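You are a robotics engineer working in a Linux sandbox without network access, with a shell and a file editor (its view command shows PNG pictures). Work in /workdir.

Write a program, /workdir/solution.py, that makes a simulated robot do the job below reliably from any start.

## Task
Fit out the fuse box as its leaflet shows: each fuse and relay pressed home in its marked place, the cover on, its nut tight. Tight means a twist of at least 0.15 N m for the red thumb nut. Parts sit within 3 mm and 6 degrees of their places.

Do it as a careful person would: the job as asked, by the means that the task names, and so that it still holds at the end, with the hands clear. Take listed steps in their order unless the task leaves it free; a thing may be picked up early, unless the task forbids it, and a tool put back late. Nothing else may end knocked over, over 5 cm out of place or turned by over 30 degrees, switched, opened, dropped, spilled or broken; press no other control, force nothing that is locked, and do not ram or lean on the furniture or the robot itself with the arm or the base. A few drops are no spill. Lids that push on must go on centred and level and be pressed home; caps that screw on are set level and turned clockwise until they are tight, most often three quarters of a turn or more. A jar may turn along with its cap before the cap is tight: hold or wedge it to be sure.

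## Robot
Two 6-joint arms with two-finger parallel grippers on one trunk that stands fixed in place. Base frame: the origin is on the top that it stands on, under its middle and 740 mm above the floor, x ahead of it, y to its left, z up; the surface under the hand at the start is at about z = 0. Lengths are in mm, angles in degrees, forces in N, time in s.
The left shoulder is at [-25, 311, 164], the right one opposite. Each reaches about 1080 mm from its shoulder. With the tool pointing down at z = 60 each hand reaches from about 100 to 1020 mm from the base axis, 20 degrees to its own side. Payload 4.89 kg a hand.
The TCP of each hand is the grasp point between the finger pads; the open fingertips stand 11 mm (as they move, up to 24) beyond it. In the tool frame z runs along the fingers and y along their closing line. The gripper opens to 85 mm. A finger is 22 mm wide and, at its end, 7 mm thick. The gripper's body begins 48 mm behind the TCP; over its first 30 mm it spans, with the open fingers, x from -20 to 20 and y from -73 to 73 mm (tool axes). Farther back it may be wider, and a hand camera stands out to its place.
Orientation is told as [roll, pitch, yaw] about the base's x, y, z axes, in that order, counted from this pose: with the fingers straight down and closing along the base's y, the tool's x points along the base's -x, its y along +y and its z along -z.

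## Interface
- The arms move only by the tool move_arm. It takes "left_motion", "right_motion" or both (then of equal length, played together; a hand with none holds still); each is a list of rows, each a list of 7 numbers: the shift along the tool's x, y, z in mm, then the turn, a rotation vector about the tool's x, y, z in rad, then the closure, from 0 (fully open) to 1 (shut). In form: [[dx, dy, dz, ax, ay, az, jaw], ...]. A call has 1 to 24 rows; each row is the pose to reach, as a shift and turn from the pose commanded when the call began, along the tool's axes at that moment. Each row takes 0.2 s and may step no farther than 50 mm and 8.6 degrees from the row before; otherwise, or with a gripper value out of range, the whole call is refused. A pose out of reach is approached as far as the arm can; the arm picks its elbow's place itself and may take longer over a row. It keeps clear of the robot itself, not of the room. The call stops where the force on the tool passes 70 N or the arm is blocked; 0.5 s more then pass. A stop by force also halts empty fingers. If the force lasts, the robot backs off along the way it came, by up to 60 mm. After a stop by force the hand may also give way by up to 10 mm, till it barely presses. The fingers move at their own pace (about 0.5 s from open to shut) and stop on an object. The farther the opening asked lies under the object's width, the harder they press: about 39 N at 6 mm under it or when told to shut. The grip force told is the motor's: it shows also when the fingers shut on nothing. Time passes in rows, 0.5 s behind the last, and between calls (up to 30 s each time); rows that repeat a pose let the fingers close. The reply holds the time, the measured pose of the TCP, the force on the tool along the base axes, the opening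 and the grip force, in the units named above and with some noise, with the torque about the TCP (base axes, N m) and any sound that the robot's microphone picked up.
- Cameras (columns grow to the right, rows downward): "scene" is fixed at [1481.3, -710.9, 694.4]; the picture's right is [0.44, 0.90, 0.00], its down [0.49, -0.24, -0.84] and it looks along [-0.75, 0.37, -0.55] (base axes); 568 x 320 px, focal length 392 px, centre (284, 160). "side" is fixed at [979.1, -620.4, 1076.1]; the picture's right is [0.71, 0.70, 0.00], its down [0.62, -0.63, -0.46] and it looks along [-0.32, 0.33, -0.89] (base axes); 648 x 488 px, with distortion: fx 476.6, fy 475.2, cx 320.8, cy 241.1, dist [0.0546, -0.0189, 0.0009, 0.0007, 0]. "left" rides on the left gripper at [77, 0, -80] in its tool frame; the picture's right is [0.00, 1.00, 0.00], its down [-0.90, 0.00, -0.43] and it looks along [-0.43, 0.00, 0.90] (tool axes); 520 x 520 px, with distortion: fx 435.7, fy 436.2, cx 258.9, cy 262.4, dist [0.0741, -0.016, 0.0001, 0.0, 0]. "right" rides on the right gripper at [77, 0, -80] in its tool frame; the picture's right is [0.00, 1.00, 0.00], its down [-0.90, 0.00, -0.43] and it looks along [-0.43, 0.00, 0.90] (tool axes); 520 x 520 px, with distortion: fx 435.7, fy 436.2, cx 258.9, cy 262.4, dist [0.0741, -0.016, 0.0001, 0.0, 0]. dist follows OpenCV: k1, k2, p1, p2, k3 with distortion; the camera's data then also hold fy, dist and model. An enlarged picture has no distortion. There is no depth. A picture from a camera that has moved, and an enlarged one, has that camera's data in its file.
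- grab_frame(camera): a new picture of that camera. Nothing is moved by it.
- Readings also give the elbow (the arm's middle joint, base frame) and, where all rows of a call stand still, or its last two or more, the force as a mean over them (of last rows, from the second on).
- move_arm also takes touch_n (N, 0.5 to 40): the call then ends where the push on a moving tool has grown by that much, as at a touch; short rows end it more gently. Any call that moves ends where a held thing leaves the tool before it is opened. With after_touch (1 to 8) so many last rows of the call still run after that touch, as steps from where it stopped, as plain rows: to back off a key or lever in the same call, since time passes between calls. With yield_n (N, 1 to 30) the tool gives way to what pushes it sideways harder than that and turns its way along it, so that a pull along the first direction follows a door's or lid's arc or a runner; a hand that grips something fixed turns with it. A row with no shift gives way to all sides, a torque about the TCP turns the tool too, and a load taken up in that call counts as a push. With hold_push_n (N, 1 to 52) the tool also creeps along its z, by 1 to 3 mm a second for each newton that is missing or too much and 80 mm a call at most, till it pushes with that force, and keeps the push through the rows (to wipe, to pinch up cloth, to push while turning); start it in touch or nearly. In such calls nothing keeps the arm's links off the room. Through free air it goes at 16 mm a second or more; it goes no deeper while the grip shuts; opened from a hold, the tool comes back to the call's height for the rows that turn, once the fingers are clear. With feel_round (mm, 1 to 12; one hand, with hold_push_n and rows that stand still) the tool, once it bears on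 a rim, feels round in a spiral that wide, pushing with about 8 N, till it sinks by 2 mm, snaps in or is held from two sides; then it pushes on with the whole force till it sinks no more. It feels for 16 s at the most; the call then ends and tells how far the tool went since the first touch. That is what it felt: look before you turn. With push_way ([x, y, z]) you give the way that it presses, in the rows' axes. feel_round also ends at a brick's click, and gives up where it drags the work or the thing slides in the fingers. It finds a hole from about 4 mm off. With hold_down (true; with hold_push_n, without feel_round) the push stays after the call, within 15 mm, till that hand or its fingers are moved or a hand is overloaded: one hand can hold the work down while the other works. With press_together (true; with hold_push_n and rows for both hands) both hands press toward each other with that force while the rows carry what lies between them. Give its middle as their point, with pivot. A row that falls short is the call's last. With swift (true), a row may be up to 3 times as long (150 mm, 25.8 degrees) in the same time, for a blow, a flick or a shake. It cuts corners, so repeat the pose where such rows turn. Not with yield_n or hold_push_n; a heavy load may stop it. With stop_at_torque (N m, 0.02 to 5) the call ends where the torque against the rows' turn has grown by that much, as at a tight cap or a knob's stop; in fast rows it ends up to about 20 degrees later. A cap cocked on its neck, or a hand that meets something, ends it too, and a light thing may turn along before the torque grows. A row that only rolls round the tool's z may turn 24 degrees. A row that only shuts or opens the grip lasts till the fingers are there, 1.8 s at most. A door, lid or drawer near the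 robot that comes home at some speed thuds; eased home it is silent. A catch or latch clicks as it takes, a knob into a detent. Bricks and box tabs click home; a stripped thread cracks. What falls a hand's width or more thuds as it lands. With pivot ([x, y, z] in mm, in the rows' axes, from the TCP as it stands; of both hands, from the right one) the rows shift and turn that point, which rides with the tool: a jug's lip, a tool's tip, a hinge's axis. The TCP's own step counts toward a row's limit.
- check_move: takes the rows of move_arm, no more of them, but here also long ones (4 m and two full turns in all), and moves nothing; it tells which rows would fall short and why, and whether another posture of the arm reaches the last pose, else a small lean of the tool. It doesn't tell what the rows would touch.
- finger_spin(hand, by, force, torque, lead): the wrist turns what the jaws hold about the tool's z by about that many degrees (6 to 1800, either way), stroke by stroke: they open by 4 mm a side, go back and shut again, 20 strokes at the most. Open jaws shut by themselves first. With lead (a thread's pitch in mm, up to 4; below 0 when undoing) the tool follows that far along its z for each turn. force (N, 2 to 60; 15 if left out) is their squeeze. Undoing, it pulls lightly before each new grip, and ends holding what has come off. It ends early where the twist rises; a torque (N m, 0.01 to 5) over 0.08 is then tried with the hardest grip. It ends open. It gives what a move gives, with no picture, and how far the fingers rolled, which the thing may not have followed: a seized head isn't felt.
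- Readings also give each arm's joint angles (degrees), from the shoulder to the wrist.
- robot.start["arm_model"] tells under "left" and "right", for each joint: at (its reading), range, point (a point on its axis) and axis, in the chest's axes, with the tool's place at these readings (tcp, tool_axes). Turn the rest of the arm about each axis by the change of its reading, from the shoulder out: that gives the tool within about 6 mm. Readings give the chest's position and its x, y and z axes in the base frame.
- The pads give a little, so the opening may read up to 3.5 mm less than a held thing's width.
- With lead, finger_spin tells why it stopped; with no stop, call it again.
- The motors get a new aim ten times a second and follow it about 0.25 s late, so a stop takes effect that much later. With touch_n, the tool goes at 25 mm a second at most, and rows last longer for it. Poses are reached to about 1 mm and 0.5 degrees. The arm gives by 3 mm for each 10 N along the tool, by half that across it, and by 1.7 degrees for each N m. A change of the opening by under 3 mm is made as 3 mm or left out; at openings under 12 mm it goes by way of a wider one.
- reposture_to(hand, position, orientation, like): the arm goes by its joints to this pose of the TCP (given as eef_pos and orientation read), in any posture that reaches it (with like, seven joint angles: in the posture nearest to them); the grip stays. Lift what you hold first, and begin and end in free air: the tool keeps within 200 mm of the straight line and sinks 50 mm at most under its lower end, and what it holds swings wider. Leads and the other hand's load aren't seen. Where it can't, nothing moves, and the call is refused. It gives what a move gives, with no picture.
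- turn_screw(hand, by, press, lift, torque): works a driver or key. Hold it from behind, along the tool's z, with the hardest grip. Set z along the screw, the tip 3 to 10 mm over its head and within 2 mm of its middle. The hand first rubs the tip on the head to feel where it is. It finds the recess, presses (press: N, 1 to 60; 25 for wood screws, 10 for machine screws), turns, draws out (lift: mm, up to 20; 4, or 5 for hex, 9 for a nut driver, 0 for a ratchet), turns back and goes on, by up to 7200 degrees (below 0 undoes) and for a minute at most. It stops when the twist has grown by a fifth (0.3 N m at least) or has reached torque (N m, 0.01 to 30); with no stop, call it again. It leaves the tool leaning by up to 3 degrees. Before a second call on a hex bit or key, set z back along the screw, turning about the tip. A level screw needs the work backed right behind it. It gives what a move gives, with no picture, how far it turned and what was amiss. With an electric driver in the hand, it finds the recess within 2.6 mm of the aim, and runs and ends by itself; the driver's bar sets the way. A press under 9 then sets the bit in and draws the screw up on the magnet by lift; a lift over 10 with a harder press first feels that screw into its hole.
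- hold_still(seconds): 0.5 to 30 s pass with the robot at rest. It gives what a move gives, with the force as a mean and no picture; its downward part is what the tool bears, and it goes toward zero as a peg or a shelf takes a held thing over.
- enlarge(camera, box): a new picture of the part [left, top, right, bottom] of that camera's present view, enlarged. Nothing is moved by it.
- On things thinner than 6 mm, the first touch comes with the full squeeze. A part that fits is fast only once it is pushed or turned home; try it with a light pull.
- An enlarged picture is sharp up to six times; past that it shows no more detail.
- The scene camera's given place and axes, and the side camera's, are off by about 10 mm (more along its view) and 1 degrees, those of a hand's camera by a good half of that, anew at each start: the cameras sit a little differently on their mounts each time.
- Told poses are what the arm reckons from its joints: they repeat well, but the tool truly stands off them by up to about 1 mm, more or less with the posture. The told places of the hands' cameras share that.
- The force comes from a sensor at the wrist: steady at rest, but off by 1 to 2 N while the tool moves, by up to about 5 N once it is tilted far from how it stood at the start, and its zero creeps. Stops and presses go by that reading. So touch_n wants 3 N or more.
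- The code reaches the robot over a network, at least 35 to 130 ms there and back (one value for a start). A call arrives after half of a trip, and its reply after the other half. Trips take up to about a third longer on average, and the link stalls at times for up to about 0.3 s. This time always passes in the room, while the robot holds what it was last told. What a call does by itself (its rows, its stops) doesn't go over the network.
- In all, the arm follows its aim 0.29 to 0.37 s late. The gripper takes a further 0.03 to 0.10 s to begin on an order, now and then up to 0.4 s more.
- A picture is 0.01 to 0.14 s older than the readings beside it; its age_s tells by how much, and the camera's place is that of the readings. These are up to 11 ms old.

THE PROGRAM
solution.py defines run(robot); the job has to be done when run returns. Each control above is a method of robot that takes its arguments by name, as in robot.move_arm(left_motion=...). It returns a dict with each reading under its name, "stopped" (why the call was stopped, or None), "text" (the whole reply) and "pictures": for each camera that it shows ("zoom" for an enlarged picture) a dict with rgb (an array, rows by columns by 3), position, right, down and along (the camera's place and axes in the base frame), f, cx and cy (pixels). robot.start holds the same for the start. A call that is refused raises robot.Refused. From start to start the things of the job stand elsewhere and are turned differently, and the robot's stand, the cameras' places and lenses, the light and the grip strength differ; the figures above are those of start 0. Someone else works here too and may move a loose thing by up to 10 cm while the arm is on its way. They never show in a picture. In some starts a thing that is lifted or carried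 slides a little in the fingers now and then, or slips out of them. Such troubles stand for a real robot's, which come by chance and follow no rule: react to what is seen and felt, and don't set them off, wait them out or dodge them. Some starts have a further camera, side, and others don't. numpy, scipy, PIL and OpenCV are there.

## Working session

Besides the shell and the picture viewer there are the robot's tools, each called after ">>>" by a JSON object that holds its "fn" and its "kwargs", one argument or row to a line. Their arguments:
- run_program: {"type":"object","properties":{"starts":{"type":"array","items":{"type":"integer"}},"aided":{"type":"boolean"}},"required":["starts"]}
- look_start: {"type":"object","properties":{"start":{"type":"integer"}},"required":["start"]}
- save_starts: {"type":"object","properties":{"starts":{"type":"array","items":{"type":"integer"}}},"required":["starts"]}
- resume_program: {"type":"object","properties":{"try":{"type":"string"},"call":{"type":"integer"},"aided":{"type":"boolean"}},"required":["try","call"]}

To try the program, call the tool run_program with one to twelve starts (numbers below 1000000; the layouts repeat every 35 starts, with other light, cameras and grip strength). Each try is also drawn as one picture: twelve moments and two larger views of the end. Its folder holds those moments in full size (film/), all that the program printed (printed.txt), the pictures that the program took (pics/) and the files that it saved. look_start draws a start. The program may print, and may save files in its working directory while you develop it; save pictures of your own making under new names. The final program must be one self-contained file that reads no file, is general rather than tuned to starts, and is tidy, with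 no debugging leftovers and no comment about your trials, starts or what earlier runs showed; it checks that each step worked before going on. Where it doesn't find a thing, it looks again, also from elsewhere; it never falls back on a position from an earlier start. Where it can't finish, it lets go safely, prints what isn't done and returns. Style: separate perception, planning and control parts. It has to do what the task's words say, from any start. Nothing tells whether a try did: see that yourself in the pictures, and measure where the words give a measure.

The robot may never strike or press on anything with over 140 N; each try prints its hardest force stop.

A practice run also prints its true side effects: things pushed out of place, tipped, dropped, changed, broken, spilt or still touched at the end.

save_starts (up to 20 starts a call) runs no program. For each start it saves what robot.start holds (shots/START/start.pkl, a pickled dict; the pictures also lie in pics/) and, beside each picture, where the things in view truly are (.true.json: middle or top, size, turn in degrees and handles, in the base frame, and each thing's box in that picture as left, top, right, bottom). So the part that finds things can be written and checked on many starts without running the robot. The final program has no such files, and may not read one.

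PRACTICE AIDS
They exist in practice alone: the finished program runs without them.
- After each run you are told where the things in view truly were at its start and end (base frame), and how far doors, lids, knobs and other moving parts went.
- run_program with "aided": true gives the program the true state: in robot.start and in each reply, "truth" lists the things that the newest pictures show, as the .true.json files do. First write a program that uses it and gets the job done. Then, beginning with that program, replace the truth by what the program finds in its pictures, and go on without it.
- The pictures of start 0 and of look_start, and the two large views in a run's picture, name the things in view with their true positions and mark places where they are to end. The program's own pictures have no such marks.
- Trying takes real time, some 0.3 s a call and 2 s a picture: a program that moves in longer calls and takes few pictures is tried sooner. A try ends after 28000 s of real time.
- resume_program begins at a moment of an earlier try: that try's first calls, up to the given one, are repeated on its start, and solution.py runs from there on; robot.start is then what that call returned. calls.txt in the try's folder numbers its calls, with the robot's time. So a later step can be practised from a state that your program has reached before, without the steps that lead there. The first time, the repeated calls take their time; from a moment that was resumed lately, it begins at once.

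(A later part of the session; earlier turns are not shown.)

```bash
cd /workdir && cat build.sh && wc -l src/*.py && cat src/a_geometry.py src/b_shapes.py src/c_camera.py
```

```text
#!/bin/bash
# joins src/*.py into one file: build.sh [out]
cd /workdir; python3 - "$@" <<'P'
import glob,sys
out=sys.argv[1] if len(sys.argv)>1 else 'dev/sol.py'
open(out,'w').write('\n\n'.join(open(f).read().strip('\n')+'\n' for f in sorted(glob.glob('src/*.py'))))
P
    90 src/a_geometry.py
   217 src/b_shapes.py
   149 src/c_camera.py
   195 src/d_fitting.py
   347 src/e_finding.py
    43 src/f_bench.py
   178 src/g_routes.py
   239 src/h_grasps.py
   152 src/i_control.py
   112 src/j_handling.py
   163 src/k_scout.py
   268 src/l_job.py
  2153 total
"""Fits out a fuse box: six fuses, two relays, the cover and its thumb nut.

The right arm does the work and its hand camera does the looking. Parts that
lie flat are stood up on the wooden stand, taken again from above and pressed
home. Every step starts from a fresh look, so a part that was moved, slid or
dropped is simply dealt with where it is now.

Sections: geometry, shapes, perception, planning, control, the job.
Lengths are in mm, angles in degrees, and poses are 4 x 4 matrices.
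"""
import itertools
from collections import namedtuple
from functools import lru_cache

import cv2
import numpy as np
from numpy.linalg import inv, norm
from scipy.optimize import least_squares
from scipy.spatial import cKDTree
from scipy.spatial.transform import Rotation

# ======================================================================
# Geometry
# ======================================================================

X, Y, Z = np.eye(3)
DOWNWARD = np.diag([-1.0, 1.0, -1.0])     # the tool's axes at roll = pitch = yaw = 0


def unit(vector):
    return vector / norm(vector, axis=-1, keepdims=True)


def turn(axis, angle=1.0):
    """Rotation matrix for `angle` degrees about `axis`."""
    return Rotation.from_rotvec(np.radians(angle) * np.asarray(axis, float)).as_matrix()


def pose(place=(0, 0, 0), axes=np.eye(3)):
    """One pose, or a stack of poses from stacks of places and axes."""
    place, axes = np.asarray(place, float), np.asarray(axes, float)
    result = np.zeros(np.broadcast_shapes(place.shape[:-1], axes.shape[:-2]) + (4, 4))
    result[..., :3, :3], result[..., :3, 3], result[..., 3, 3] = axes, place, 1
    return result


def flat_pose(x, y, yaw, z=0.0):
    return pose((x, y, z), turn(Z, yaw))


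def tool_pose(place, roll_pitch_yaw):
    return pose(place, Rotation.from_euler("xyz", roll_pitch_yaw, degrees=True).as_matrix() @ DOWNWARD)


def raised(frame, height):
    return pose(height * Z) @ frame


def apply(frames, points):
    """Points (n, 3) carried by one pose or by a stack of poses."""
    return points @ np.swapaxes(frames[..., :3, :3], -1, -2) + frames[..., None, :3, 3]


def yaw_of(frame):
    return np.degrees(np.arctan2(frame[1, 0], frame[0, 0]))


def angle_between(a, b):
    return np.degrees(np.arccos(np.clip(np.sum(a * b, axis=-1), -1, 1)))


def difference(first, second):
    """Distance and angle between two poses."""
    rotation = Rotation.from_matrix(first[:3, :3].T @ second[:3, :3])
    return norm(first[:3, 3] - second[:3, 3]), np.degrees(rotation.magnitude())


def lattice(*axes):
    """All combinations of the given values, one to a row."""
    return np.stack(np.meshgrid(*axes, indexing="ij"), -1).reshape(-1, len(axes)).astype(float)


def spread(low, high, step):
    """Evenly spaced values from low to high, at most `step` apart."""
    return np.linspace(low, high, int(np.ceil((high - low) / step - 1e-9)) + 1)


def piecewise(function, items, size):
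    """Applies a function to a long array a piece at a time, to spare memory."""
    return np.concatenate([function(items[at:at + size]) for at in range(0, max(len(items), 1), size)])
# ======================================================================
# Shapes: what is known about the things of the job and about the hand
# ======================================================================

Solid = namedtuple("Solid", "frame half stuff round")


def box(x, y, z, stuff=None):
    """A box given by its three ranges."""
    ranges = np.array([x, y, z], float)
    return Solid(pose(ranges.mean(1)), np.ptp(ranges, axis=1) / 2, stuff, False)


def drum(radius, z, stuff=None, x=0.0):
    """An upright cylinder."""
    return box((x - radius, x + radius), (-radius, radius), z, stuff)._replace(round=True)


def around(middle, size):
    return middle - size / 2, middle + size / 2


def cells(half, step):
    """Middles of the equal cells, at most `step` long, that fill -half..half."""
    count = max(1, int(np.ceil(2 * half / step)))
    return (np.arange(count) + 0.5) * 2 * half / count - half


def surface_samples(solid, step):
    """Rim samples (point and the two faces' normals) and face samples (point, normal) of a solid."""
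    rims, faces = [], []
    if solid.round:
        for angle in cells(np.pi, step / solid.half[0]):
            out = np.array([np.cos(angle), np.sin(angle), 0])
            faces.append((0.99 * solid.half * out, out))
            for end in (Z, -Z):
                rims.append((solid.half * (out + end), out, end))
                faces.append((solid.half * (0.75 * out + end), end))
    else:
        for axis, first, second in ((X, Y, Z), (Y, Z, X), (Z, X, Y)):
            for a, b in itertools.product((first, -first), (second, -second)):
                if solid.half @ axis > 1.5:
                    rims += [(solid.half * (a + b) + s * axis, a, b) for s in cells(solid.half @ axis, step)]
            if min(solid.half @ first, solid.half @ second) > 1.5:
                faces += [(solid.half * normal + s * first + t * second, normal) for normal in (axis, -axis)
                          for s in cells(solid.half @ first, 1.5 * step) for t in cells(solid.half @ second, 1.5 * step)]
    placed = [np.array(samples) @ solid.frame[:3, :3].T for samples in (rims, faces)]
    for samples in placed:
        samples[:, 0] += solid.frame[:3, 3]
    return placed


class Shape:
    """A rigid thing made of solids, its body first. Solids of a named stuff are looked for in pictures."""

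    def __init__(self, solids, step):
        self.solids, self.body = solids, solids[0]
        self.stuffs = list(dict.fromkeys(solid.stuff for solid in solids if solid.stuff))
        rims, faces, rim_stuff, face_stuff = [], [], [], []
        for solid in solids:
            if solid.stuff:
                for samples, store, stuffs in zip(surface_samples(solid, step), (rims, faces), (rim_stuff, face_stuff)):
                    others = Solids([other for other in solids if other is not solid])
                    samples = samples[others.distance(samples[:, 0] + 0.3 * samples[:, 1:].sum(1)) > 0]
                    store.append(samples)
                    stuffs += [self.stuffs.index(solid.stuff)] * len(samples)
        self.rims, self.faces = np.concatenate(rims).astype(np.float32), np.concatenate(faces).astype(np.float32)
        self.rim_stuff, self.face_stuff = np.array(rim_stuff), np.array(face_stuff)
        self.middle = self.body.frame[:3, 3]

    def at(self, frame):
        return carried(frame, self.solids)

    def stand_free(self, eyes):
        """For each eye (in the shape's frame) and each rim sample: that it isn't seen against the shape's own body."""
        free, lesser = np.ones((len(eyes), len(self.rims)), bool), Solids([self.body]).distance(self.rims[:, 0] + 0.3 * self.rims[:, 1:].sum(1)) > 0.45
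        starts = np.repeat(eyes, lesser.sum(), axis=0)
        ends = 2 * np.tile(self.rims[lesser, 0], (len(eyes), 1)) - starts
        free[:, lesser] = Solids([self.body]).first_hit(starts, ends).reshape(len(eyes), -1) >= 1
        return free

    def middle_at(self, frame):
        return apply(frame, self.middle[None])[..., 0, :]


def carried(frame, solids):
    return [solid._replace(frame=frame @ solid.frame) for solid in solids]


class Solids:
    """Solids standing in the room, for questions of distance, sight and support."""

    def __init__(self, solids):
        solids = list(solids) or [box((0, 1), (0, 1), (-1e5, 1 - 1e5))]
        self.inverse = inv(np.array([solid.frame for solid in solids]))
        self.half = np.array([solid.half for solid in solids])[:, None]
        self.round = np.array([solid.round for solid in solids])

    def distance(self, points):
        """Signed distance of each point to the nearest solid."""
        if len(points) > 4000:
            return piecewise(self.distance, points, 4000)
        local = apply(self.inverse, points)
        beyond = abs(local) - self.half
        beyond[self.round, :, 0] = norm(local[self.round, :, :2], axis=-1) - self.half[self.round, :, 0]
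        beyond[self.round, :, 1] = -np.inf
        outside = np.sqrt(np.square(np.maximum(beyond, 0)).sum(-1))
        return (outside + np.minimum(beyond.max(-1), 0)).min(0)

    def first_hit(self, starts, ends, shrink=0.0):
        """Share of the way from start to end at which a solid is first met; 1 where none is."""
        if len(ends) > 4000:
            pairs = np.stack(np.broadcast_arrays(starts, ends), axis=1)
            return piecewise(lambda piece: self.first_hit(piece[:, 0], piece[:, 1], shrink), pairs, 4000)
        start = apply(self.inverse, np.atleast_2d(starts))
        way = apply(self.inverse, ends) - start
        way[way == 0] = 1e-9
        half = np.maximum(self.half * np.where(self.round[:, None, None], (0.8, 0.8, 1), 1) - shrink, 0.05)
        low, high = (-half - start) / way, (half - start) / way
        entry, leave = np.minimum(low, high).max(-1), np.maximum(low, high).min(-1)
        return np.where((entry < leave) & (leave > 0) & (entry < 1), np.maximum(entry, 0), 1.0).min(0)

    def height(self, places):
        """Height of the highest solid over each place on the table."""
        feet = np.c_[places[:, :2], np.zeros(len(places))]
        return 400 * (1 - self.first_hit(feet + 400 * Z, feet))


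def fuse_shape(colour):
    blades = [box(around(0, 1.6), around(y, 8), (-11.5, 0), "neutral") for y in (-8, 8)]
    number = box(around(0, 9.2), around(0, 13), (22, 22.4))
    return Shape([box(around(0, 9.2), around(0, 29), (0, 22), colour), number] + blades, 4.0)


def relay_shape(colour):
    blades = [box(around(x, 1.2), around(y, 6.3), (-10.5, 0), "neutral") for x in (-8.5, 8.5) for y in (-8, 8)]
    lettering = box(around(0, 25), around(0, 18), (26, 26.4))
    return Shape([box(around(0, 27.8), around(0, 27.8), (0, 26), colour), lettering] + blades, 4.0)


def easel_shape():
    """A leaflet: a base plate, a board that leans back from its front edge, and the struts behind."""
    board = box(around(0, 420), (0, 306), (-3, 0), "neutral")
    board = board._replace(frame=pose((0, -96.5, 0), turn(X, 60)) @ board.frame)
    struts = [box(around(0, 300), (-20, 96), (1, 90)), box(around(0, 300), (10, 75), (90, 180))]
    return Shape([box(around(0, 420), around(0, 193), (0, 1), "neutral"), board] + struts, 20.0)


SHOULDER_TOP, DECK_TOP, COVER_TOP, KNOB_TOP, STUD_TOP = 15.0, 34.0, 68.0, 81.0, 93.0     # levels of the fuse box
STAND_TOP = 18.0
FUSE_X, FUSE_Y = 27.0 * (np.arange(6) - 2.5), -24.0
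RELAY_X, RELAY_Y = (-40.0, 40.0), 22.0
BLADE_LENGTH, NUT_WIDTH, THREAD_PITCH = 12.0, 27.4, 1.0
NUT_TURNS = 6.0                   # from the thread's start down to the cover

BLOCK = Shape([box(around(0, 176), around(0, 88), (SHOULDER_TOP, DECK_TOP), "neutral"),
               box(around(0, 200), (-65, 55), (4, SHOULDER_TOP), "neutral"),
               box(around(0, 250), around(0, 150), (0, 4), "neutral"),
               box(around(0, 192), (-64, -46), (SHOULDER_TOP, SHOULDER_TOP + 0.2), "pale"),
               drum(3, (DECK_TOP, STUD_TOP))]
              + [drum(radius, (4, top), x=x) for x in (-114, 114) for radius, top in ((8, 22), (3, 32))], 10.0)
STAND = Shape([box(around(0, 110), around(0, 244), (0, STAND_TOP), "wood")], 10.0)
COVER = Shape([drum(18, (53.5, 67), "dark"), box(around(0, 184), around(0, 96), (0, 53.5), "tinted")], 7.0)
KNOB = Shape([COVER.body], 5.0)
NUT = Shape([drum(NUT_WIDTH / 2, (4, 15), "red"), drum(8.2, (0, 4), "red"), drum(3, (-0.2, 15.2), "dark")], 3.0)
EASEL = easel_shape()
TABLE = box((-500, 2000), (-1500, 1500), (-100, 0))
FAR_SIDE = box((200, 2000), (0, 1500), (0, 280))      # the left arm's half of the bench, which the right one keeps out of

Pattern = namedtuple("Pattern", "points length width direction")
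BLOCK_SLOTS = Pattern(np.array([(x, FUSE_Y + dy, DECK_TOP) for x in FUSE_X for dy in (-8, 8)]
                               + [(x + dx, RELAY_Y + dy, DECK_TOP) for x in RELAY_X
                                  for dx in (-8.5, 8.5) for dy in (-8, 8)]), 9.2, 2.4, 90.0)
STAND_SLOTS = Pattern(lattice([26.5], [-100, -60, -20, 20, 60, 100], [STAND_TOP]), 27.0, 3.8, 0.0)
STAND_POCKETS = lattice([-28], [-45, 45], [STAND_TOP])

# A part's frame: z from the blades' roots to the head, y along the width of the blades.
# Its seat is that frame when it is home, in the block's frame.
Part = namedtuple("Part", "name kind shape seat")
FUSES = [Part(f"{name} fuse", "fuse", fuse_shape("pale" if name == "white" else name), pose((x, FUSE_Y, DECK_TOP)))
         for name, x in zip(("yellow", "green", "orange", "red", "blue", "white"), FUSE_X)]
RELAYS = [Part(f"{name} relay", "relay", relay_shape(stuff), pose((x, RELAY_Y, DECK_TOP)))
          for name, stuff, x in zip(("black", "grey"), ("dark", "pale"), RELAY_X)]
LID = Part("cover", "cover", COVER, pose((0, 0, SHOULDER_TOP)))
THUMB_NUT = Part("thumb nut", "nut", NUT, pose((0, 0, KNOB_TOP)))
PARTS = FUSES + RELAYS + [LID, THUMB_NUT]        # in the leaflet's order

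# The ways in which each kind of part can rest on a flat top: its axes, and the height of its origin.
LYING, ON_EDGE, ON_HEAD = turn(Y, -90), turn(X, 90), turn(X, 180)
RESTS = {"fuse": [(turn(Y, -88.5), 4.4), (ON_EDGE, 14.5), (ON_HEAD, 22.0)],
         "relay": [(LYING, 14.0), (ON_EDGE, 14.0), (ON_HEAD, 26.0), (np.eye(3), 11.0)],
         "cover": [(np.eye(3), 0.0)],
         "nut": [(ON_EDGE, 13.7), (np.eye(3), 0.0), (ON_HEAD, 15.0)]}
# The poses in which it can stand in the stand's slots, and how far short of home it can stand on the block.
RACKS = {"fuse": pose(STAND_SLOTS.points, turn(Z, 90)), "relay": pose(STAND_POCKETS), "cover": [], "nut": []}
PROUD = {"fuse": [0, 9], "relay": [0, 9], "cover": [0], "nut": [NUT_TURNS * THREAD_PITCH]}

FULL_GAP = 85.3
CAMERA_PLACE, CAMERA_AXIS = np.array([77.0, 0, -80]), np.array([-0.43, 0, 0.903])     # in the tool's frame
# The edges of one pad that this camera sees while the hand is wide open, by their ends in the tool's frame.
PAD_EDGES = np.array([[(-12.7, 43.0, -22.0), (-12.7, 43.0, 4.0)], [(-8.7, 41.7, 7.8), (5.3, 41.7, 7.8)],
                      [(9.3, 44.5, -22.0), (9.3, 44.5, 5.0)], [(9.3, 49.8, -22.0), (9.3, 49.8, 5.0)],
                      [(9.3, 43.7, 7.6), (9.3, 48.2, 7.6)], [(9.3, 44.7, -30.0), (9.3, 48.2, -30.0)]])


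def fingertip(gap):
    """How far the fingertips stand beyond the TCP."""
    return float(np.interp(gap, [0, 13, 30, 43, 60, 85], [23.2, 23.5, 22.7, 21.3, 18.2, 10.5]))


def finger_solids(gap):
    """The fingers and their links in the tool's frame, as far as the hand camera can see them."""
    tip, solids = fingertip(gap), []
    for side in (-1, 1):
        for depth, width, near, far in ((7.5, 22, 0, 38), (10, 22, 4, 38), (12.2, 22, 8, 45), (31, 27, 42, 60)):
            solids.append(box(around(0, width), sorted(side * (gap / 2 + np.array([0, depth]))), (tip - far, tip - near)))
    return solids
# ======================================================================
# Perception: pictures, slot patterns and the camera's calibration
# ======================================================================


class Camera:
    """What is learnt about the hand camera during a run."""

    def __init__(self):
        self.error = np.zeros(6)      # its true place on the mount: shift, then turn
        self.white = np.ones(3)       # its reading of a neutral grey

    @staticmethod
    def correction(error):
        return pose(error[:3], turn(error[3:]))


class View:
    """One picture of the hand camera, free of distortion."""

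    def __init__(self, picture, tool, gap, camera, load=()):
        self.tool, self.camera = tool, camera
        self.hand = carried(tool, finger_solids(gap) + list(load))
        self.focal = np.array([picture["f"], picture.get("fy", picture["f"])], float)
        self.centre = np.array([picture["cx"], picture["cy"]], float) - 0.5
        self.rgb = np.ascontiguousarray(picture["rgb"])
        self.size = np.array(self.rgb.shape[1::-1])
        self.filled = np.ones(self.rgb.shape[:2], bool)
        if picture.get("dist") is not None:
            matrix = np.array([[self.focal[0], 0, self.centre[0]], [0, self.focal[1], self.centre[1]], [0, 0, 1]])
            u, v = cv2.initUndistortRectifyMap(matrix, np.array(picture["dist"], float), None, matrix,
                                               self.rgb.shape[1::-1], cv2.CV_32FC1)
            self.rgb = cv2.remap(self.rgb, u, v, cv2.INTER_LINEAR, borderMode=cv2.BORDER_REPLICATE)
            self.filled = (u >= 0) & (v >= 0) & (u <= self.size[0] - 1) & (v <= self.size[1] - 1)
        axes = Rotation.from_matrix(np.array([picture[key] for key in ("right", "down", "along")], float).T)
        self.told = pose(picture["position"], axes.as_matrix())

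    def pose(self, error=None):
        return self.told @ Camera.correction(self.camera.error if error is None else error)

    def project(self, points, error=None):
        frame = self.pose(error)
        local = (points - frame[:3, 3]) @ frame[:3, :3]
        return local[..., :2] / np.maximum(local[..., 2:], 1.0) * self.focal + self.centre

    def on_level(self, pixels, height):
        """Where the rays through the pixels meet the level plane at that height."""
        frame = self.pose()
        rays = np.c_[(pixels - self.centre) / self.focal, np.ones(len(pixels))] @ frame[:3, :3].T
        return frame[:3, 3] + rays * (height - frame[2, 3]) / np.minimum(rays[:, 2:], -0.05)

    def scale(self, point=None):
        """Pixels per mm at a point, or at the table in the middle of the picture."""
        if point is None:
            point = self.on_level(self.size[None] / 2, 0.0)[0]
        frame = self.pose()
        return self.focal[0] / max((point - frame[:3, 3]) @ frame[:3, 2], 50.0)


def slot_marks(view, pattern):
    """Dark marks shaped like the pattern's slots: pixels, places on its level, directions."""
    grey = cv2.cvtColor(view.rgb, cv2.COLOR_RGB2GRAY).astype(np.float32)
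    scale = view.scale()
    grey = cv2.GaussianBlur(grey, (0, 0), max(0.6, 0.25 * scale))
    reach = 2 * int(1.3 * pattern.width * scale + 2) + 1
    ground = cv2.morphologyEx(grey, cv2.MORPH_CLOSE, cv2.getStructuringElement(cv2.MORPH_ELLIPSE, (reach, reach)))
    dark = (ground - grey) / (ground + 4)
    count, labels, stats, _ = cv2.connectedComponentsWithStats((dark > 0.24).astype(np.uint8))
    marks = []
    for index in range(1, count):
        left, top, width, height, area = stats[index]
        if area < 8 or min(left, top, view.size[0] - left - width, view.size[1] - top - height) < 3:
            continue
        window = np.s_[top:top + height, left:left + width]
        rows, columns = np.nonzero(labels[window] == index)
        weights = dark[window][rows, columns] - 0.2
        pixels = np.c_[columns + left, rows + top].astype(float)
        places = view.on_level(pixels, pattern.points[0, 2])[:, :2]
        variances, axes = np.linalg.eigh(np.cov(places.T, aweights=weights))
        across, along = np.sqrt(12 * np.maximum(variances, 0))
        if 0.5 < along / pattern.length < 1.3 and across < min(2 * pattern.width, 0.65 * along):
            marks.append([*np.average(pixels, 0, weights), *np.average(places, 0, weights),
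                          np.degrees(np.arctan2(axes[1, 1], axes[0, 1]))])
    marks = np.array(marks).reshape(-1, 5)
    return marks[:, :2], marks[:, 2:4], marks[:, 4]


def align(model, seen):
    """The flat pose and the scale that best lay the model's points on the seen ones."""
    a, b = model[:, :2] @ (1, 1j), seen @ (1, 1j)
    factor = np.vdot(a - a.mean(), b - b.mean()) / norm(a - a.mean()) ** 2
    shift = b.mean() - factor * a.mean()
    return flat_pose(shift.real, shift.imag, np.angle(factor, deg=True)), abs(factor)


Match = namedtuple("Match", "view frame points pixels")


def match_pattern(view, pattern, near=None):
    """The best laying of a slot pattern on a picture (close to `near`, if given), or None."""
    if len(pattern.points) < 3:
        return None
    pixels, places, directions = slot_marks(view, pattern)
    best = None
    for yaw in np.arange(0, 360, 2.0) if near is None else yaw_of(near) + np.array([0, -2, 2, -4, 4]):
        fitting = np.flatnonzero(abs((directions - yaw - pattern.direction + 90) % 180 - 90) < 18)
        if len(fitting) < 3:
            continue
        origins = (places[fitting, None] - apply(flat_pose(0, 0, yaw), pattern.points)[:, :2]).reshape(-1, 2)
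        tree = cKDTree(origins)
        votes = tree.query_ball_point(origins, 5.0, return_length=True)
        if near is not None:
            votes[norm(origins - near[:2, 3], axis=1) > 9] = 0
        if votes.max() >= (3 if best is None else len(best[0]) + 1):
            marks, slots = np.divmod(tree.query_ball_point(origins[votes.argmax()], 5.0), len(pattern.points))
            best = fitting[marks], slots
    if best is None or len(set(best[1])) < 3:
        return None
    marks, slots = best
    for limit in (3.5, 2.5, 1.5):
        frame, scale = align(pattern.points[slots], places[marks])
        misses, nearest = cKDTree(places).query(apply(frame, pattern.points * scale)[:, :2])
        slots = np.flatnonzero(misses < limit)
        marks = nearest[slots]
        if len(slots) < 3 or abs(scale - 1) > 0.1:
            return None
    return Match(view, frame, pattern.points[slots], pixels[marks])


def matches_near(views, pattern, frame, least):
    matches = [match_pattern(view, pattern, frame) for view in views]
    return [match for match in matches if match and len(match.points) >= least]


def calibrate(camera, matches, pads=None):
    """Fits the camera's mounting error to a pattern seen from several sides, and to the pads; gives the pattern's pose."""
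    def miss(match, frame, error):
        return (match.view.project(apply(frame, match.points), error) - match.pixels).ravel()

    def misses(values):
        error, frame = values[:6], flat_pose(*values[6:])
        return np.concatenate([error[:3] / 30, error[3:] / 3, values[9:] / 2, miss(pads, pads.frame, error) if pads else []]
                              + [miss(match, frame, error) / match.view.scale() for match in matches])

    first = max(matches, key=lambda match: len(match.points)).frame
    start = np.r_[camera.error, first[:2, 3], yaw_of(first), 0]
    values = least_squares(misses, start, loss="soft_l1", f_scale=0.3, x_scale="jac").x
    camera.error = values[:6]
    return flat_pose(*values[6:9])
```

```bash
cd /workdir && cat src/d_fitting.py src/e_finding.py
```

```text
# ======================================================================
# Perception: fitting shapes to pictures
# ======================================================================

# Shares of red, green and blue in the things' colours under white light, and how much gloss can wash each one out.
HUES = {"yellow": ((0.50, 0.42, 0.08), 0.45), "orange": ((0.58, 0.32, 0.10), 0.35), "red": ((0.66, 0.18, 0.16), 0.45),
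        "green": ((0.19, 0.55, 0.26), 0.5), "blue": ((0.16, 0.29, 0.55), 0.5), "grey": ((0.335, 0.335, 0.33), 0),
        "wood": ((0.415, 0.342, 0.243), 0), "floor": ((0.51, 0.30, 0.19), 0)}


def ramp(values, zero, one):
    return np.clip((values - zero) / (one - zero), 0, 1)


@lru_cache(4)
def balanced(view):
    """The picture in units of the block's grey."""
    return cv2.GaussianBlur((view.rgb / view.camera.white).astype(np.float32), (0, 0), 0.7) + 0.04


def hue_shares(view):
    """For each hue, the share that it has in each pixel. Overexposed channels count as brighter than they read."""
    colours = balanced(view) * (1 + 0.1 * ramp(np.float32(view.rgb), 246, 255))
    tints, fits = colours / colours.sum(-1, keepdims=True) - 1 / 3, []
    for hue, gloss in HUES.values():
        full = np.float32(hue) - 1 / 3
        strength = np.clip(tints @ full / (full @ full), 1 - gloss, 1 + gloss / 4)
        fits.append(np.exp(-np.square(tints - strength[..., None] * full).sum(-1) / (2 * 0.032 ** 2)))
    total = sum(fits) + 1e-8
    return {name: fit / total for name, fit in zip(HUES, fits)}


@lru_cache(12)
def likenesses(view):
    """How much each pixel looks like each stuff, from 0 to 255."""
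    shares, (red, green, blue) = hue_shares(view), balanced(view).transpose(2, 0, 1)
    light = (red + green + blue) / 3
    warmth, redness = (red - blue) / (3 * light), (red - green) / np.maximum(green - blue, 0.01)
    plain = shares["grey"] + shares["wood"]
    surroundings = cv2.morphologyEx(light, cv2.MORPH_CLOSE, np.ones([2 * int(25 * view.scale()) + 1] * 2))
    alike = {name: shares[name] * ramp(light, 0.2, 0.45) for name, (_, gloss) in HUES.items() if gloss}
    alike["wood"] = (plain + shares["floor"]) * ramp(warmth, 0.06, 0.1) * ramp(redness, 1.3, 1.0) * ramp(light, 0.4, 0.6)
    alike["tinted"] = plain * ramp(warmth, 0.15, 0.09)
    alike["dark"] = plain * ramp(warmth, 0.19, 0.11) * np.maximum(ramp(light, 0.95, 0.7), ramp(light / surroundings, 0.65, 0.45))
    alike["neutral"] = plain * ramp(warmth, 0.12, 0.05)
    alike["pale"] = alike["neutral"] * ramp(light, 0.75, 1.1)
    return {stuff: np.uint8(255 * image + 0.5) for stuff, image in alike.items()}


def likeness(view, stuff):
    return likenesses(view)[stuff] / np.float32(255)


@lru_cache(12)
def unhidden(view):
    """1 where the picture shows the room, 0 where it shows the fingers, their load or nothing."""
    mask = view.filled.astype(np.uint8)
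    for solid in view.hand:
        corners = apply(solid.frame, lattice(*[(-half - 1, half + 1) for half in solid.half]))
        cv2.fillConvexPoly(mask, cv2.convexHull(np.int32(np.clip(view.project(corners), -9999, 9999))), 0)
    return mask


@lru_cache(8)
def tones_of(view, gain, blur):
    """Brightness and two hues, which step at edges, and how rough they are at each pixel; all times 255."""
    red, green, blue = np.log(balanced(view)).transpose(2, 0, 1)
    tones = np.dstack([(red + green + blue) / 3, gain * (red - blue), gain * (green - (red + blue) / 2)])
    tones = cv2.GaussianBlur(np.float32(tones), (0, 0), blur)
    slope = 2 * blur * np.hypot(*norm(np.gradient(tones, axis=(0, 1)), axis=-1))
    return np.int16(255 * tones), np.uint8(255 * slope / (slope + 0.15) + 0.5)


@lru_cache(24)
def layers(view, stuffs, blur):
    """Two images to probe, times 255: the tones; and the stuffs' likeness, the visible area and the roughness."""
    tones, roughness = tones_of(view, 5.0 if "tinted" in stuffs else 1.5, blur)
    marks = np.dstack([likenesses(view)[stuffs[0]], likenesses(view)[stuffs[-1]], 255 * unhidden(view), roughness])
    return tones, cv2.GaussianBlur(marks, (0, 0), blur)


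def probe(image, pixels):
    return np.float32(cv2.remap(image, np.float32(pixels), None, cv2.INTER_LINEAR, borderValue=0))


Sighting = namedtuple("Sighting", "frame rating")


class Fit:
    """Rates poses of a shape by how well its faces and edges agree with some pictures."""
    UNSEEN = np.array([[0], [0.6], [0], [0], [0]])      # what each term of the rating counts where nothing of it shows

    def __init__(self, shape, views, others=()):
        self.shape, self.views, self.others = shape, views, list(others)
        self.in_sight = [(1, 1)] * len(views)

    def note_hidden(self, frame):
        """Leaves out the samples that other solids hide while the shape is near this pose."""
        own = [solid for solid in self.shape.at(frame) if solid.stuff not in ("tinted", None)]
        solids = Solids(self.others + own)
        self.in_sight = [[solids.first_hit(view.pose()[:3, 3], apply(frame, samples[:, 0]), 0.7) >= 1
                          for samples in (self.shape.rims, self.shape.faces)] for view in self.views]
        return self

    def rate(self, frames, reach):
        """A rating up to about 2.5 for each pose; edges are felt over `reach` mm."""
        if len(frames) > 400:
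            return piecewise(lambda piece: self.rate(piece, reach), frames, 400)
        sums = sum(self.tally(frames, reach, view, *sight) for view, sight in zip(self.views, self.in_sight))
        body, second, rough, outside, edges = (sums[0::2] + 3 * self.UNSEEN) / (sums[1::2] + 3)
        return np.sqrt(body) * (0.3 + 2.0 * edges) + 0.4 * second - 0.7 * outside - 0.6 * rough

    def tally(self, frames, reach, view, rim_sight, face_sight):
        shape, eye = self.shape, view.pose()
        local = np.float32(inv(eye) @ frames)
        eyes = np.float32(apply(inv(frames), eye[None, :3, 3])[:, 0])
        span = max(1.0, reach * view.scale(shape.middle_at(frames[0])))
        tones, marks = layers(view, tuple(shape.stuffs), 2 ** round(np.log2(0.5 * span)))

        def pixels(points):
            spots = apply(local, points)
            return spots[..., :2] / np.maximum(spots[..., 2:], 1) * np.float32(view.focal) + np.float32(view.centre)

        def facing(points, normals):
            return np.float32(eyes @ normals.T > np.sum(points * normals, -1))

        points, normals = shape.faces.transpose(1, 0, 2)
        seen = probe(marks, pixels(points)) / 255
        upward = np.maximum(frames[:, 2, :3] @ normals.T, 0)
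        weights = facing(points, normals) * face_sight * seen[..., 2] * (0.25 + 0.75 * upward)
        terms = [(seen[..., index], weights * (shape.face_stuff == index)) for index in (0, 1)]
        terms.append((seen[..., 3], terms[0][1]))

        points, first, second = shape.rims.transpose(1, 0, 2)
        middles = pixels(points)
        along = pixels(points + np.cross(first, second)) - middles
        across = along[..., ::-1] * np.float32((-span, span)) / (norm(along, axis=-1, keepdims=True) + 1e-6)
        first_seen, second_seen = facing(points, first), facing(points, second)
        outline = first_seen - second_seen
        across *= np.where(outline == 0, np.float32(1), outline)[..., None]
        beyond = probe(marks, middles + across) / 255
        step = norm(probe(tones, middles + across) - probe(tones, middles - across), axis=-1) / 255
        weights = rim_sight * (beyond[..., 2] > 0.9)
        terms.append((np.where(shape.rim_stuff == 0, beyond[..., 0], beyond[..., 1]), weights * abs(outline) * shape.stand_free(eyes)))
        terms.append((step / (step + 0.3), weights * (abs(outline) + 0.5 * first_seen * second_seen)))
        return np.array([total for values, weights in terms for total in ((values * weights).sum(1), weights.sum(1))])

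    def refine(self, frame, freedoms, reach, finest):
        """The best pose near `frame`. Each freedom is a shift and a turn, of a likely size."""
        random = np.random.default_rng(0)
        count = len(freedoms)
        pivot = self.shape.middle_at(frame)

        def moved(amounts):
            steps = amounts @ freedoms
            return pose(pivot + steps[..., :3], turn(steps[..., 3:])) @ pose(-pivot) @ frame

        mean, scatter = np.zeros(count), np.eye(count)
        for number, width in enumerate(np.geomspace(reach, finest, 5 + count)):
            if number % 3 == 0:
                self.note_hidden(moved(mean))
            trials = random.multivariate_normal(mean, scatter, 30 * count + 10)
            best = trials[np.argsort(-self.rate(moved(trials), width))[:3 * count + 3]]
            mean = best.mean(0)
            scatter = 0.3 * scatter + 0.7 * np.cov(best.T).reshape(count, count) + np.eye(count) * (0.1 * width / reach) ** 2
        return Sighting(moved(mean), float(self.rate(moved(mean)[None], finest)[0]))


class AssemblyFit(Fit):
    """Rates poses of the block together with the parts that are home in it."""

    def __init__(self, parts, views, others=()):
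        super().__init__(BLOCK, views, others)
        self.members = [(Fit(BLOCK, views), pose())] + [(Fit(part.shape, views), part.seat) for part in parts]

    def note_hidden(self, frame):
        for fit, seat in self.members:
            fit.others = self.others + [solid for other, place in self.members if other is not fit
                                        for solid in other.shape.at(frame @ place) if solid.stuff != "tinted"]
            fit.note_hidden(frame @ seat)

    def ratings(self, frames, reach):
        return np.array([fit.rate(frames @ seat, reach) for fit, seat in self.members])

    def rate(self, frames, reach):
        return self.ratings(frames, reach).mean(0)


def sliding(shift, angle):
    """The freedoms of a thing on a level top."""
    return np.diag([shift, shift, 0, 0, 0, angle])[[0, 1, 5]]


def floating(shift, angle):
    return np.diag([shift] * 3 + [angle] * 3)
# ======================================================================
# Perception: finding the things
# ======================================================================


def learn_white(camera, matches):
    """Takes the bare deck beside the block's slots as the camera's neutral grey."""
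    spots = lattice([-20, -12, 12, 20], [-4, 10, 20, 30], [DECK_TOP])
    readings = [probe(match.view.rgb, match.view.project(apply(match.frame, spots))[None])[0] for match in matches]
    readings = np.concatenate(readings).astype(float)
    camera.white = np.median(readings[readings.min(1) > 0], axis=0)


def locate_pattern(matches):
    """The flat pose of a slot pattern that was matched in one or more pictures."""
    model = np.concatenate([match.points for match in matches])
    seen = np.concatenate([match.view.on_level(match.pixels, match.points[0, 2]) for match in matches])[:, :2]
    yaw = yaw_of(align(model, seen)[0])
    return flat_pose(*(seen - apply(flat_pose(0, 0, yaw), model)[:, :2]).mean(0), yaw)


def drift(match, frame):
    """How far the matched slots are from where a pose of their pattern would put them."""
    return norm(apply(locate_pattern([match]), match.points) - apply(frame, match.points), axis=1).mean()


def match_pads(views):
    """Finds the open hand's pads, whose edges stay put in all the pictures."""
    edges = np.float32(sum(layers(view, ("neutral",), 0.5)[1][..., 3] / 255 for view in views))
    points = np.linspace(PAD_EDGES[:, 0], PAD_EDGES[:, 1], 10).reshape(-1, 3)
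    points = np.r_[points, points * (1, -1, 1)]
    view, shift = views[0], np.zeros(3)
    for blur, step in ((2.5, 1.0), (1.2, 0.4), (0.5, 0.12)):
        shifts = shift + step * lattice(*[np.arange(-5, 6)] * 3)
        pixels = view.project(apply(view.tool, points + shifts[:, None]))
        inside = np.all(abs(pixels - view.size / 2) < view.size / 2 - 6, axis=-1)
        best = np.argmax(np.sum(probe(cv2.GaussianBlur(edges, (0, 0), blur), pixels) * inside, axis=1) / inside.sum(1))
        shift = shifts[best]
    return Match(view, view.tool, points[::6], pixels[best, ::6])


def find_block(views, camera):
    """Finds the block by its slots, and with them the camera's mounting error and its grey."""
    matches = [match for match in (match_pattern(view, BLOCK_SLOTS) for view in views)
               if match and len(match.points) >= 14]
    if len(matches) < 2:
        return None
    frame = calibrate(camera, matches)
    matches = matches_near(views, BLOCK_SLOTS, frame, 8)
    if len(matches) < 3:
        return None
    learn_white(camera, matches)
    calibrate(camera, matches)
    return calibrate(camera, matches, match_pads(views))


def refind_block(views, frame, seated):
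    """Finds the block, with the parts that are home in it, in the wider surroundings of its last pose; None if it isn't there."""
    def matches(trial):
        return matches_near(views, pattern, trial, 3)

    def slot_count(trial):
        return sum(len(match.points) for match in matches(trial))

    pattern, whole = free_slots(seated), AssemblyFit(seated, views)
    trials = [frame] + [match.frame for match in (match_pattern(view, pattern) for view in views) if match]
    if len(pattern.points) < 12:
        steps = lattice(np.arange(-120, 121, 12), np.arange(-120, 121, 12), [0], np.arange(-30, 31, 10))
        frames = pose(frame[:3, 3] + steps[:, :3], turn(steps[:, 3:] * Z) @ frame[:3, :3])
        trials += [whole.refine(trial, sliding(5, 4), 6.0, 1.5).frame for trial in frames[np.argsort(-whole.rate(frames, 7.0))[:3]]]
    best = max((whole.refine(trial, sliding(1.5, 0.8), 2.0, 0.6) for trial in trials),
               key=lambda sighting: sighting.rating + 0.02 * slot_count(sighting.frame))
    if slot_count(best.frame) >= 10:
        return locate_pattern(matches(best.frame))
    return best.frame if seated and best.rating > 0.3 else None


def free_slots(seated):
    """The pattern of the block's slots that no part covers."""
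    covering = Solids(part.shape.at(part.seat)[0] for part in seated)
    return BLOCK_SLOTS._replace(points=BLOCK_SLOTS.points[covering.distance(BLOCK_SLOTS.points) > 1])


def slots_in_sight(view, pattern, frame, solids):
    """How many of a pattern's slots a picture should show plainly."""
    points, eye = apply(frame, pattern.points), view.pose()[:3, 3]
    ends = pattern.length / 2 * frame[:3, :3] @ turn(Z, pattern.direction) @ X
    plain = unit(eye - points)[:, 2] > 0.55
    for spots in (points - 1.3 * ends, points + 1.3 * ends):
        plain &= look_up(view, unhidden(view), spots)[1] & (Solids(solids).first_hit(eye, spots + Z) >= 1)
    return plain.sum()


def look_up(view, image, points):
    """An image's values at any number of points, and whether the fingers leave those in sight."""
    values, sight = (piecewise(lambda pixels: probe(layer, pixels[None])[0], view.project(points), 30000)
                     for layer in (image, unhidden(view)))
    return values, sight > 0.9


def find_stand(views):
    """Finds the stand by its row of slots; its two pockets tell which way round and how far along."""
    def pocket_darkness(frame):
        depths = []
        for pocket in STAND_POCKETS:
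            spots = apply(frame, pocket + np.array([[0, 0, 0], [22, 0, 0], [-20, 0, 0], [0, 24, 0], [0, -24, 0]]))
            looks = [look_up(view, balanced(view)[..., 0], spots) for view in views]
            seen = [1 - values[0] / np.median(values[1:]) for values, sight in looks if sight.all()]
            depths.append(np.clip(np.median(seen), 0, 0.35) if seen else 0)
        return sum(depths)

    matches = [match for match in (match_pattern(view, STAND_SLOTS) for view in views) if match]
    if not matches:
        return None
    row = max(matches, key=lambda match: len(match.points)).frame
    flipped = row @ flat_pose(2 * STAND_SLOTS.points[0, 0], 0, 180)
    frame = max((way @ flat_pose(0, shift, 0) for way in (row, flipped) for shift in (0, -40, 40)), key=pocket_darkness)
    matches = matches_near(views, STAND_SLOTS, frame, 3)
    return locate_pattern(matches) if matches and pocket_darkness(frame) > 0.2 else None


def refind_stand(views, frame):
    """The stand's pose; its last one holds unless another one explains more slots. None if it isn't seen."""
    trials = [matches_near(views, STAND_SLOTS, trial, 3) for trial in (frame, find_stand(views)) if trial is not None]
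    best = max(trials, key=lambda matches: sum(len(match.points) for match in matches))
    return locate_pattern(best) if best else None


def intrusion(shape, frame, solids):
    """How deep the shape's body would reach into other solids or the table."""
    points = apply(frame, shape.faces[shape.face_stuff == 0, 0])
    return -min(solids.distance(points).min(), points[:, 2].min())


class TableMap:
    """A plan of the table: where bare wood was seen, and where only other things were."""
    STEP = 4.0

    def __init__(self, views, region):
        self.views, self.corner = views, np.array(region[0], float)
        xs, ys = (np.arange(low, high, self.STEP) for low, high in zip(*region))
        self.places, self.size = lattice(xs, ys, [0]), (len(xs), len(ys))
        looks = [look_up(view, likeness(view, "wood"), self.places) for view in views]
        self.wood, self.sight = np.array([values > 0.5 for values, _ in looks]), np.array([sight for _, sight in looks])
        self.votes = (self.wood & self.sight).sum(0)
        self.bare = self.opened(self.votes > 0.45 * self.sight.sum(0), 2)
        paper = [np.prod(look_up(view, likeness(view, "neutral"), self.places), axis=0) > 0.5 for view in views]
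        self.paper = np.any(paper, axis=0)

    def opened(self, mask, width):
        return cv2.morphologyEx(np.uint8(mask).reshape(self.size), cv2.MORPH_OPEN, np.ones((width, width))).ravel() > 0

    def patches(self, mask, least_area):
        count, labels = cv2.connectedComponents(np.uint8(mask).reshape(self.size))
        patches = [np.flatnonzero(labels == index) for index in range(1, count)]
        return [patch for patch in patches if len(patch) * self.STEP ** 2 > least_area]

    def outline(self):
        """The table's edges. To the left, where the leaflets hide it, it goes on past the other arm."""
        wood = np.float32(self.places[np.concatenate(self.patches(self.opened(self.bare, 7), 6000)), :2])
        return cv2.convexHull(cv2.boxPoints(cv2.minAreaRect(np.r_[wood, wood + np.float32((0, 600))])))

    def easels(self, known, reader):
        """The leaflets: rectangles that show no wood, with wood along their visible edges. They face their reader."""
        taken, depth = Solids(known).distance(self.places) < 1, depth_within(self.outline(), self.places)
        covered = self.paper & ~self.bare & ~taken & (depth > 0)
        free = taken | (self.bare & ~self.paper & (self.votes > 1)) | (depth < -40)
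        half = EASEL.body.half[:2]
        inner = lattice(cells(half[0], 30), cells(half[1], 30), [0])
        rim, _, _ = np.array([sample for sample in surface_samples(EASEL.body, 20)[0] if sample[0, 2] > 0.5]).transpose(1, 0, 2)
        outward = np.c_[np.trunc(rim[:, :2] / (half - 1)), np.zeros(len(rim))]

        def rate(trials, reach):
            frames = np.float32(pose(trials * (1, 1, 0), turn(trials[:, 2:] * Z)))

            def values(mask, points):
                cell = (apply(frames, np.float32(points))[..., :2] - np.float32(self.corner)) / self.STEP
                return probe(np.float32(mask).reshape(self.size), cell[..., ::-1])
            return (np.sum(values(covered, rim - reach * outward) * values(self.bare, rim + reach * outward), axis=1)
                    - values(free, inner).sum(1))

        found, (low, high) = [], (self.places.min(0), self.places.max(0))
        coarse = lattice(np.arange(low[0], high[0], 20), np.arange(low[1], high[1] + 150, 20), np.arange(0, 180, 10))
        while len(found) < 3:
            ratings = piecewise(lambda trials: rate(trials, 16), coarse, 2000)
            options = []
            for trial in coarse[np.argsort(-ratings)[:6]]:
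                for reach in (10, 6, 4):
                    trials = trial + lattice(*[np.arange(-3, 4)] * 3) * reach * (0.6, 0.6, 0.15)
                    rated = rate(trials, reach)
                    trial = trials[rated > rated.max() - 0.3].mean(0)
                options.append((rated.max(), *trial))
            rating, *trial = max(options)
            if rating < 9:
                break
            ways = [flat_pose(*trial) @ flat_pose(0, 0, way) for way in (0, 180)]
            found.append(max(ways, key=lambda way: (way[:3, 3] - reader) @ way[:3, 1]))
            footprint = Solids(EASEL.at(found[-1])[:1]).distance(self.places) < 1
            free, covered = free | footprint, covered & ~footprint
        return found

    def clutter(self, known):
        """A box round each large thing on the table that is not among the known solids and can't be the cover.
        What looks like paper is taken to be as tall as a leaflet."""
        solids, strange = Solids(known), np.zeros(len(self.places), bool)
        open_table = (depth_within(self.outline(), self.places) > 10) & ~self.bare
        for view, sight in zip(self.views, self.sight):
            sight = sight & open_table & (look_up(view, view.rgb[..., 1], self.places)[0] < 245)
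            strange[sight] |= solids.first_hit(view.pose()[:3, 3], self.places[sight], -6.0) >= 1
        boxes = []
        for patch in self.patches(self.opened(strange, 5), 2500):
            middle, size, yaw = cv2.minAreaRect(np.float32(self.places[patch, :2]))
            papery = self.paper[patch].mean() > 0.6
            if not papery or max(size) > 230:
                half = np.array([*size, 270 if papery else 60]) / 2
                boxes.append(Solid(flat_pose(*middle, yaw, half[2]), half, None, False))
        return boxes


def depth_within(outline, places):
    """How far inside a convex outline each place is."""
    corners = outline[:, 0]
    inward = unit(np.roll(corners, -1, axis=0) - corners)[:, ::-1] * (-1, 1)
    return np.min(places[:, :2] @ inward.T - np.sum(corners * inward, axis=1), axis=1)


def likely_spots(part, views, bench, region, count):
    """Places in a region of the table where the pictures show a patch of the part's colour."""
    xs, ys = (np.arange(low, high, 4.0) for low, high in zip(*region))
    places, solids = lattice(xs, ys, [0]), Solids(bench.solids()[1:])
    possible = (depth_within(bench.outline, places) > -12) & (Solids(bench.scenery).height(places) < 9)
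    places[:, 2] = np.minimum(solids.height(places), KNOB_TOP) + {"fuse": 9, "relay": 26, "nut": 14, "cover": 65}[part.kind]
    values, sight = np.array([look_up(view, likeness(view, part.shape.body.stuff), places) for view in views]).swapaxes(0, 1)
    for view, plain, alike in zip(views, sight, (values * sight > 0.2) & possible):
        plain[alike] = solids.first_hit(view.pose()[:3, 3], places[alike], 1.0) >= 1
    shown = np.float32((values * sight).sum(0) / (sight.sum(0) + 0.7)).reshape(len(xs), len(ys))
    patches = cv2.blur(shown, (5, 5)) - 0.8 * cv2.blur(shown, (15, 15))
    peaks = np.flatnonzero((patches == cv2.dilate(patches, np.ones((7, 7)))).ravel() & (patches.ravel() > 0.08) & possible)
    return places[peaks[np.argsort(-patches.ravel()[peaks])[:count]]]


def resting_poses(part, place, levels, sockets):
    """Poses in which the part could rest with its body over `place`, in one group for each way of resting."""
    for level, (axes, height) in itertools.product(levels, RESTS[part.kind]):
        rest = pose((*-(axes @ part.shape.middle)[:2], level + height), axes)
        upright = abs(axes[2, 2]) > 0.9
        yaws = [0] if upright and part.kind == "nut" else np.arange(0, 180 if upright else 360, 15)
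        trials = lattice(place[0] + np.array([-6, -2, 2, 6]), place[1] + np.array([-6, -2, 2, 6]), [0], yaws)
        yield pose(trials[:, :3], turn(trials[:, 3:] * Z)) @ rest
    for socket in sockets:
        if norm(socket[:2, 3] - place[:2]) < 18:
            yield pose(lattice([-2, 0, 2], [-2, 0, 2], [0])) @ socket


def best_views(views, point, count, blockers):
    """The views that show a point largest."""
    def size(view):
        pixel = view.project(point[None])
        clear = blockers.first_hit(view.pose()[:3, 3], point[None] + 8 * Z, 1.0)[0] >= 1
        inside = np.all(abs(pixel - view.size / 2) < view.size / 2 - 12 * view.scale(point))
        return view.scale(point) * clear * inside * probe(unhidden(view), pixel[None])[0, 0]
    sizes = np.array([size(view) for view in views])
    return [views[index] for index in np.argsort(-sizes)[:count] if sizes[index] > 0]


def fit_part(part, views, place, bench):
    """The part's best pose near a place, whichever way it rests there."""
    others = bench.solids()[1:]
    solids = Solids(others)
    views = best_views(views, place, 4, solids)
    if not views:
        return None
    ring = place + lattice([-9, 0, 9], [-9, 0, 9], [0])
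    levels = {level for level in np.round(solids.height(ring)) if level < 85}
    fit = Fit(part.shape, views[:3], others)
    rough = []
    for frames in resting_poses(part, place, levels, bench.sockets(part)):
        ratings = fit.rate(frames, 3.0)
        frame = frames[ratings.argmax()]
        if intrusion(part.shape, frame, solids) < 6:
            rough.append(Sighting(frame, Fit(part.shape, views[:3], others).note_hidden(frame).rate(frame[None], 3.0)[0]))
    rough.sort(key=lambda sighting: -sighting.rating)
    fit = Fit(part.shape, views, others)
    fine = [fit.refine(frame, sliding(2.5, 7), 2.5, 0.8) for frame, rating in rough[:4]
            if rating > max(0.3, rough[0].rating - 0.3)]
    level = tilted = max(fine, key=lambda sighting: sighting.rating, default=Sighting(None, 0))
    if len(views) > 1 and part is LID:
        tilted = fit_askew_cover(fit, place)
    elif len(views) > 1 and fine:
        tilted = fit.refine(level.frame, floating(2.0, 7), 2.0, 0.8)
        if difference(level.frame, tilted.frame)[1] < 4 or intrusion(part.shape, tilted.frame, solids) < -3:
            tilted = level
    best = tilted if tilted.rating > level.rating + 0.08 else level
    return best if best.rating > 0 and intrusion(part.shape, best.frame, solids) < 3 else None


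def fit_askew_cover(fit, place):
    """The cover's pose wherever it is propped up: its knob is found first, then the box round it."""
    knob = Fit(KNOB, fit.views, fit.others)
    frames = pose(lattice(*[np.arange(-30, 31, 6) + middle for middle in place[:2]], np.arange(0, 60, 6)))
    frame = knob.refine(frames[knob.rate(frames, 4.0).argmax()], floating(4, 12)[:5], 4.0, 1.0).frame
    frames = frame @ pose(axes=turn(np.arange(0, 180, 4)[:, None] * Z))
    return fit.refine(frames[fit.note_hidden(frame).rate(frames, 4.0).argmax()], floating(1.5, 4), 4.0, 0.8)


def sightings_of(part, views, bench, region):
    """Poses in a region that could be the part's, the likeliest first."""
    count = 12 if part.shape.body.stuff in ("pale", "dark") else 6        # greys have more look-alikes than colours
    fits = [fit_part(part, views, place, bench) for place in likely_spots(part, views, bench, region, count)]
    sightings = [Sighting(frame, rating - bench.doubt_at(part.shape.middle_at(frame))) for frame, rating in filter(None, fits)]
    return sorted(sightings, key=lambda sighting: -sighting.rating)


def find_parts(parts, views, bench, region):
    """Sightings of the parts in a region, by name. A thing counts as the part that it looks most like."""
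    candidates = [(part, sighting) for part in parts for sighting in sightings_of(part, views, bench, region)
                  if sighting.rating > least_rating(part)]
    found, taken = {}, []
    for part, sighting in sorted(candidates, key=lambda candidate: -candidate[1].rating):
        if part.name not in found and intrusion(part.shape, sighting.frame, Solids(taken)) < 3:
            found[part.name] = sighting
            taken += part.shape.at(sighting.frame)
    return found


def least_rating(part):
    return 0.65 if part.shape.body.stuff == "dark" else 0.8


def refit_part(part, frame, view, others):
    """The pose of a resting part in a close picture, starting from where it was thought to be."""
    fit = Fit(part.shape, [view], others)
    upright = abs(frame[2, 2]) > 0.9
    angle = {"nut": 0 if upright else 6, "cover": 1.5}.get(part.kind, 5)
    return fit.refine(frame, sliding(2.0, angle), 2.5, 0.6)


def is_home(part, seat, views, others):
    """Whether the pictures show the part in its seat. The cover is there unless it is seen better some way off."""
    fit = Fit(part.shape, views, others)
    rating = fit.refine(seat, sliding(0.5, 1), 1.2, 0.8).rating
    if part is not LID:
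        return rating > least_rating(part) - 0.3
    askew = fit_askew_cover(fit, seat[:3, 3])
    offset = inv(seat) @ askew.frame
    close = norm(COVER.middle_at(offset) - COVER.middle) < 5 and angle_between(offset[:3, 2], Z) < 3.5
    return close or rating > max(askew.rating - 0.05, 0.6)
```

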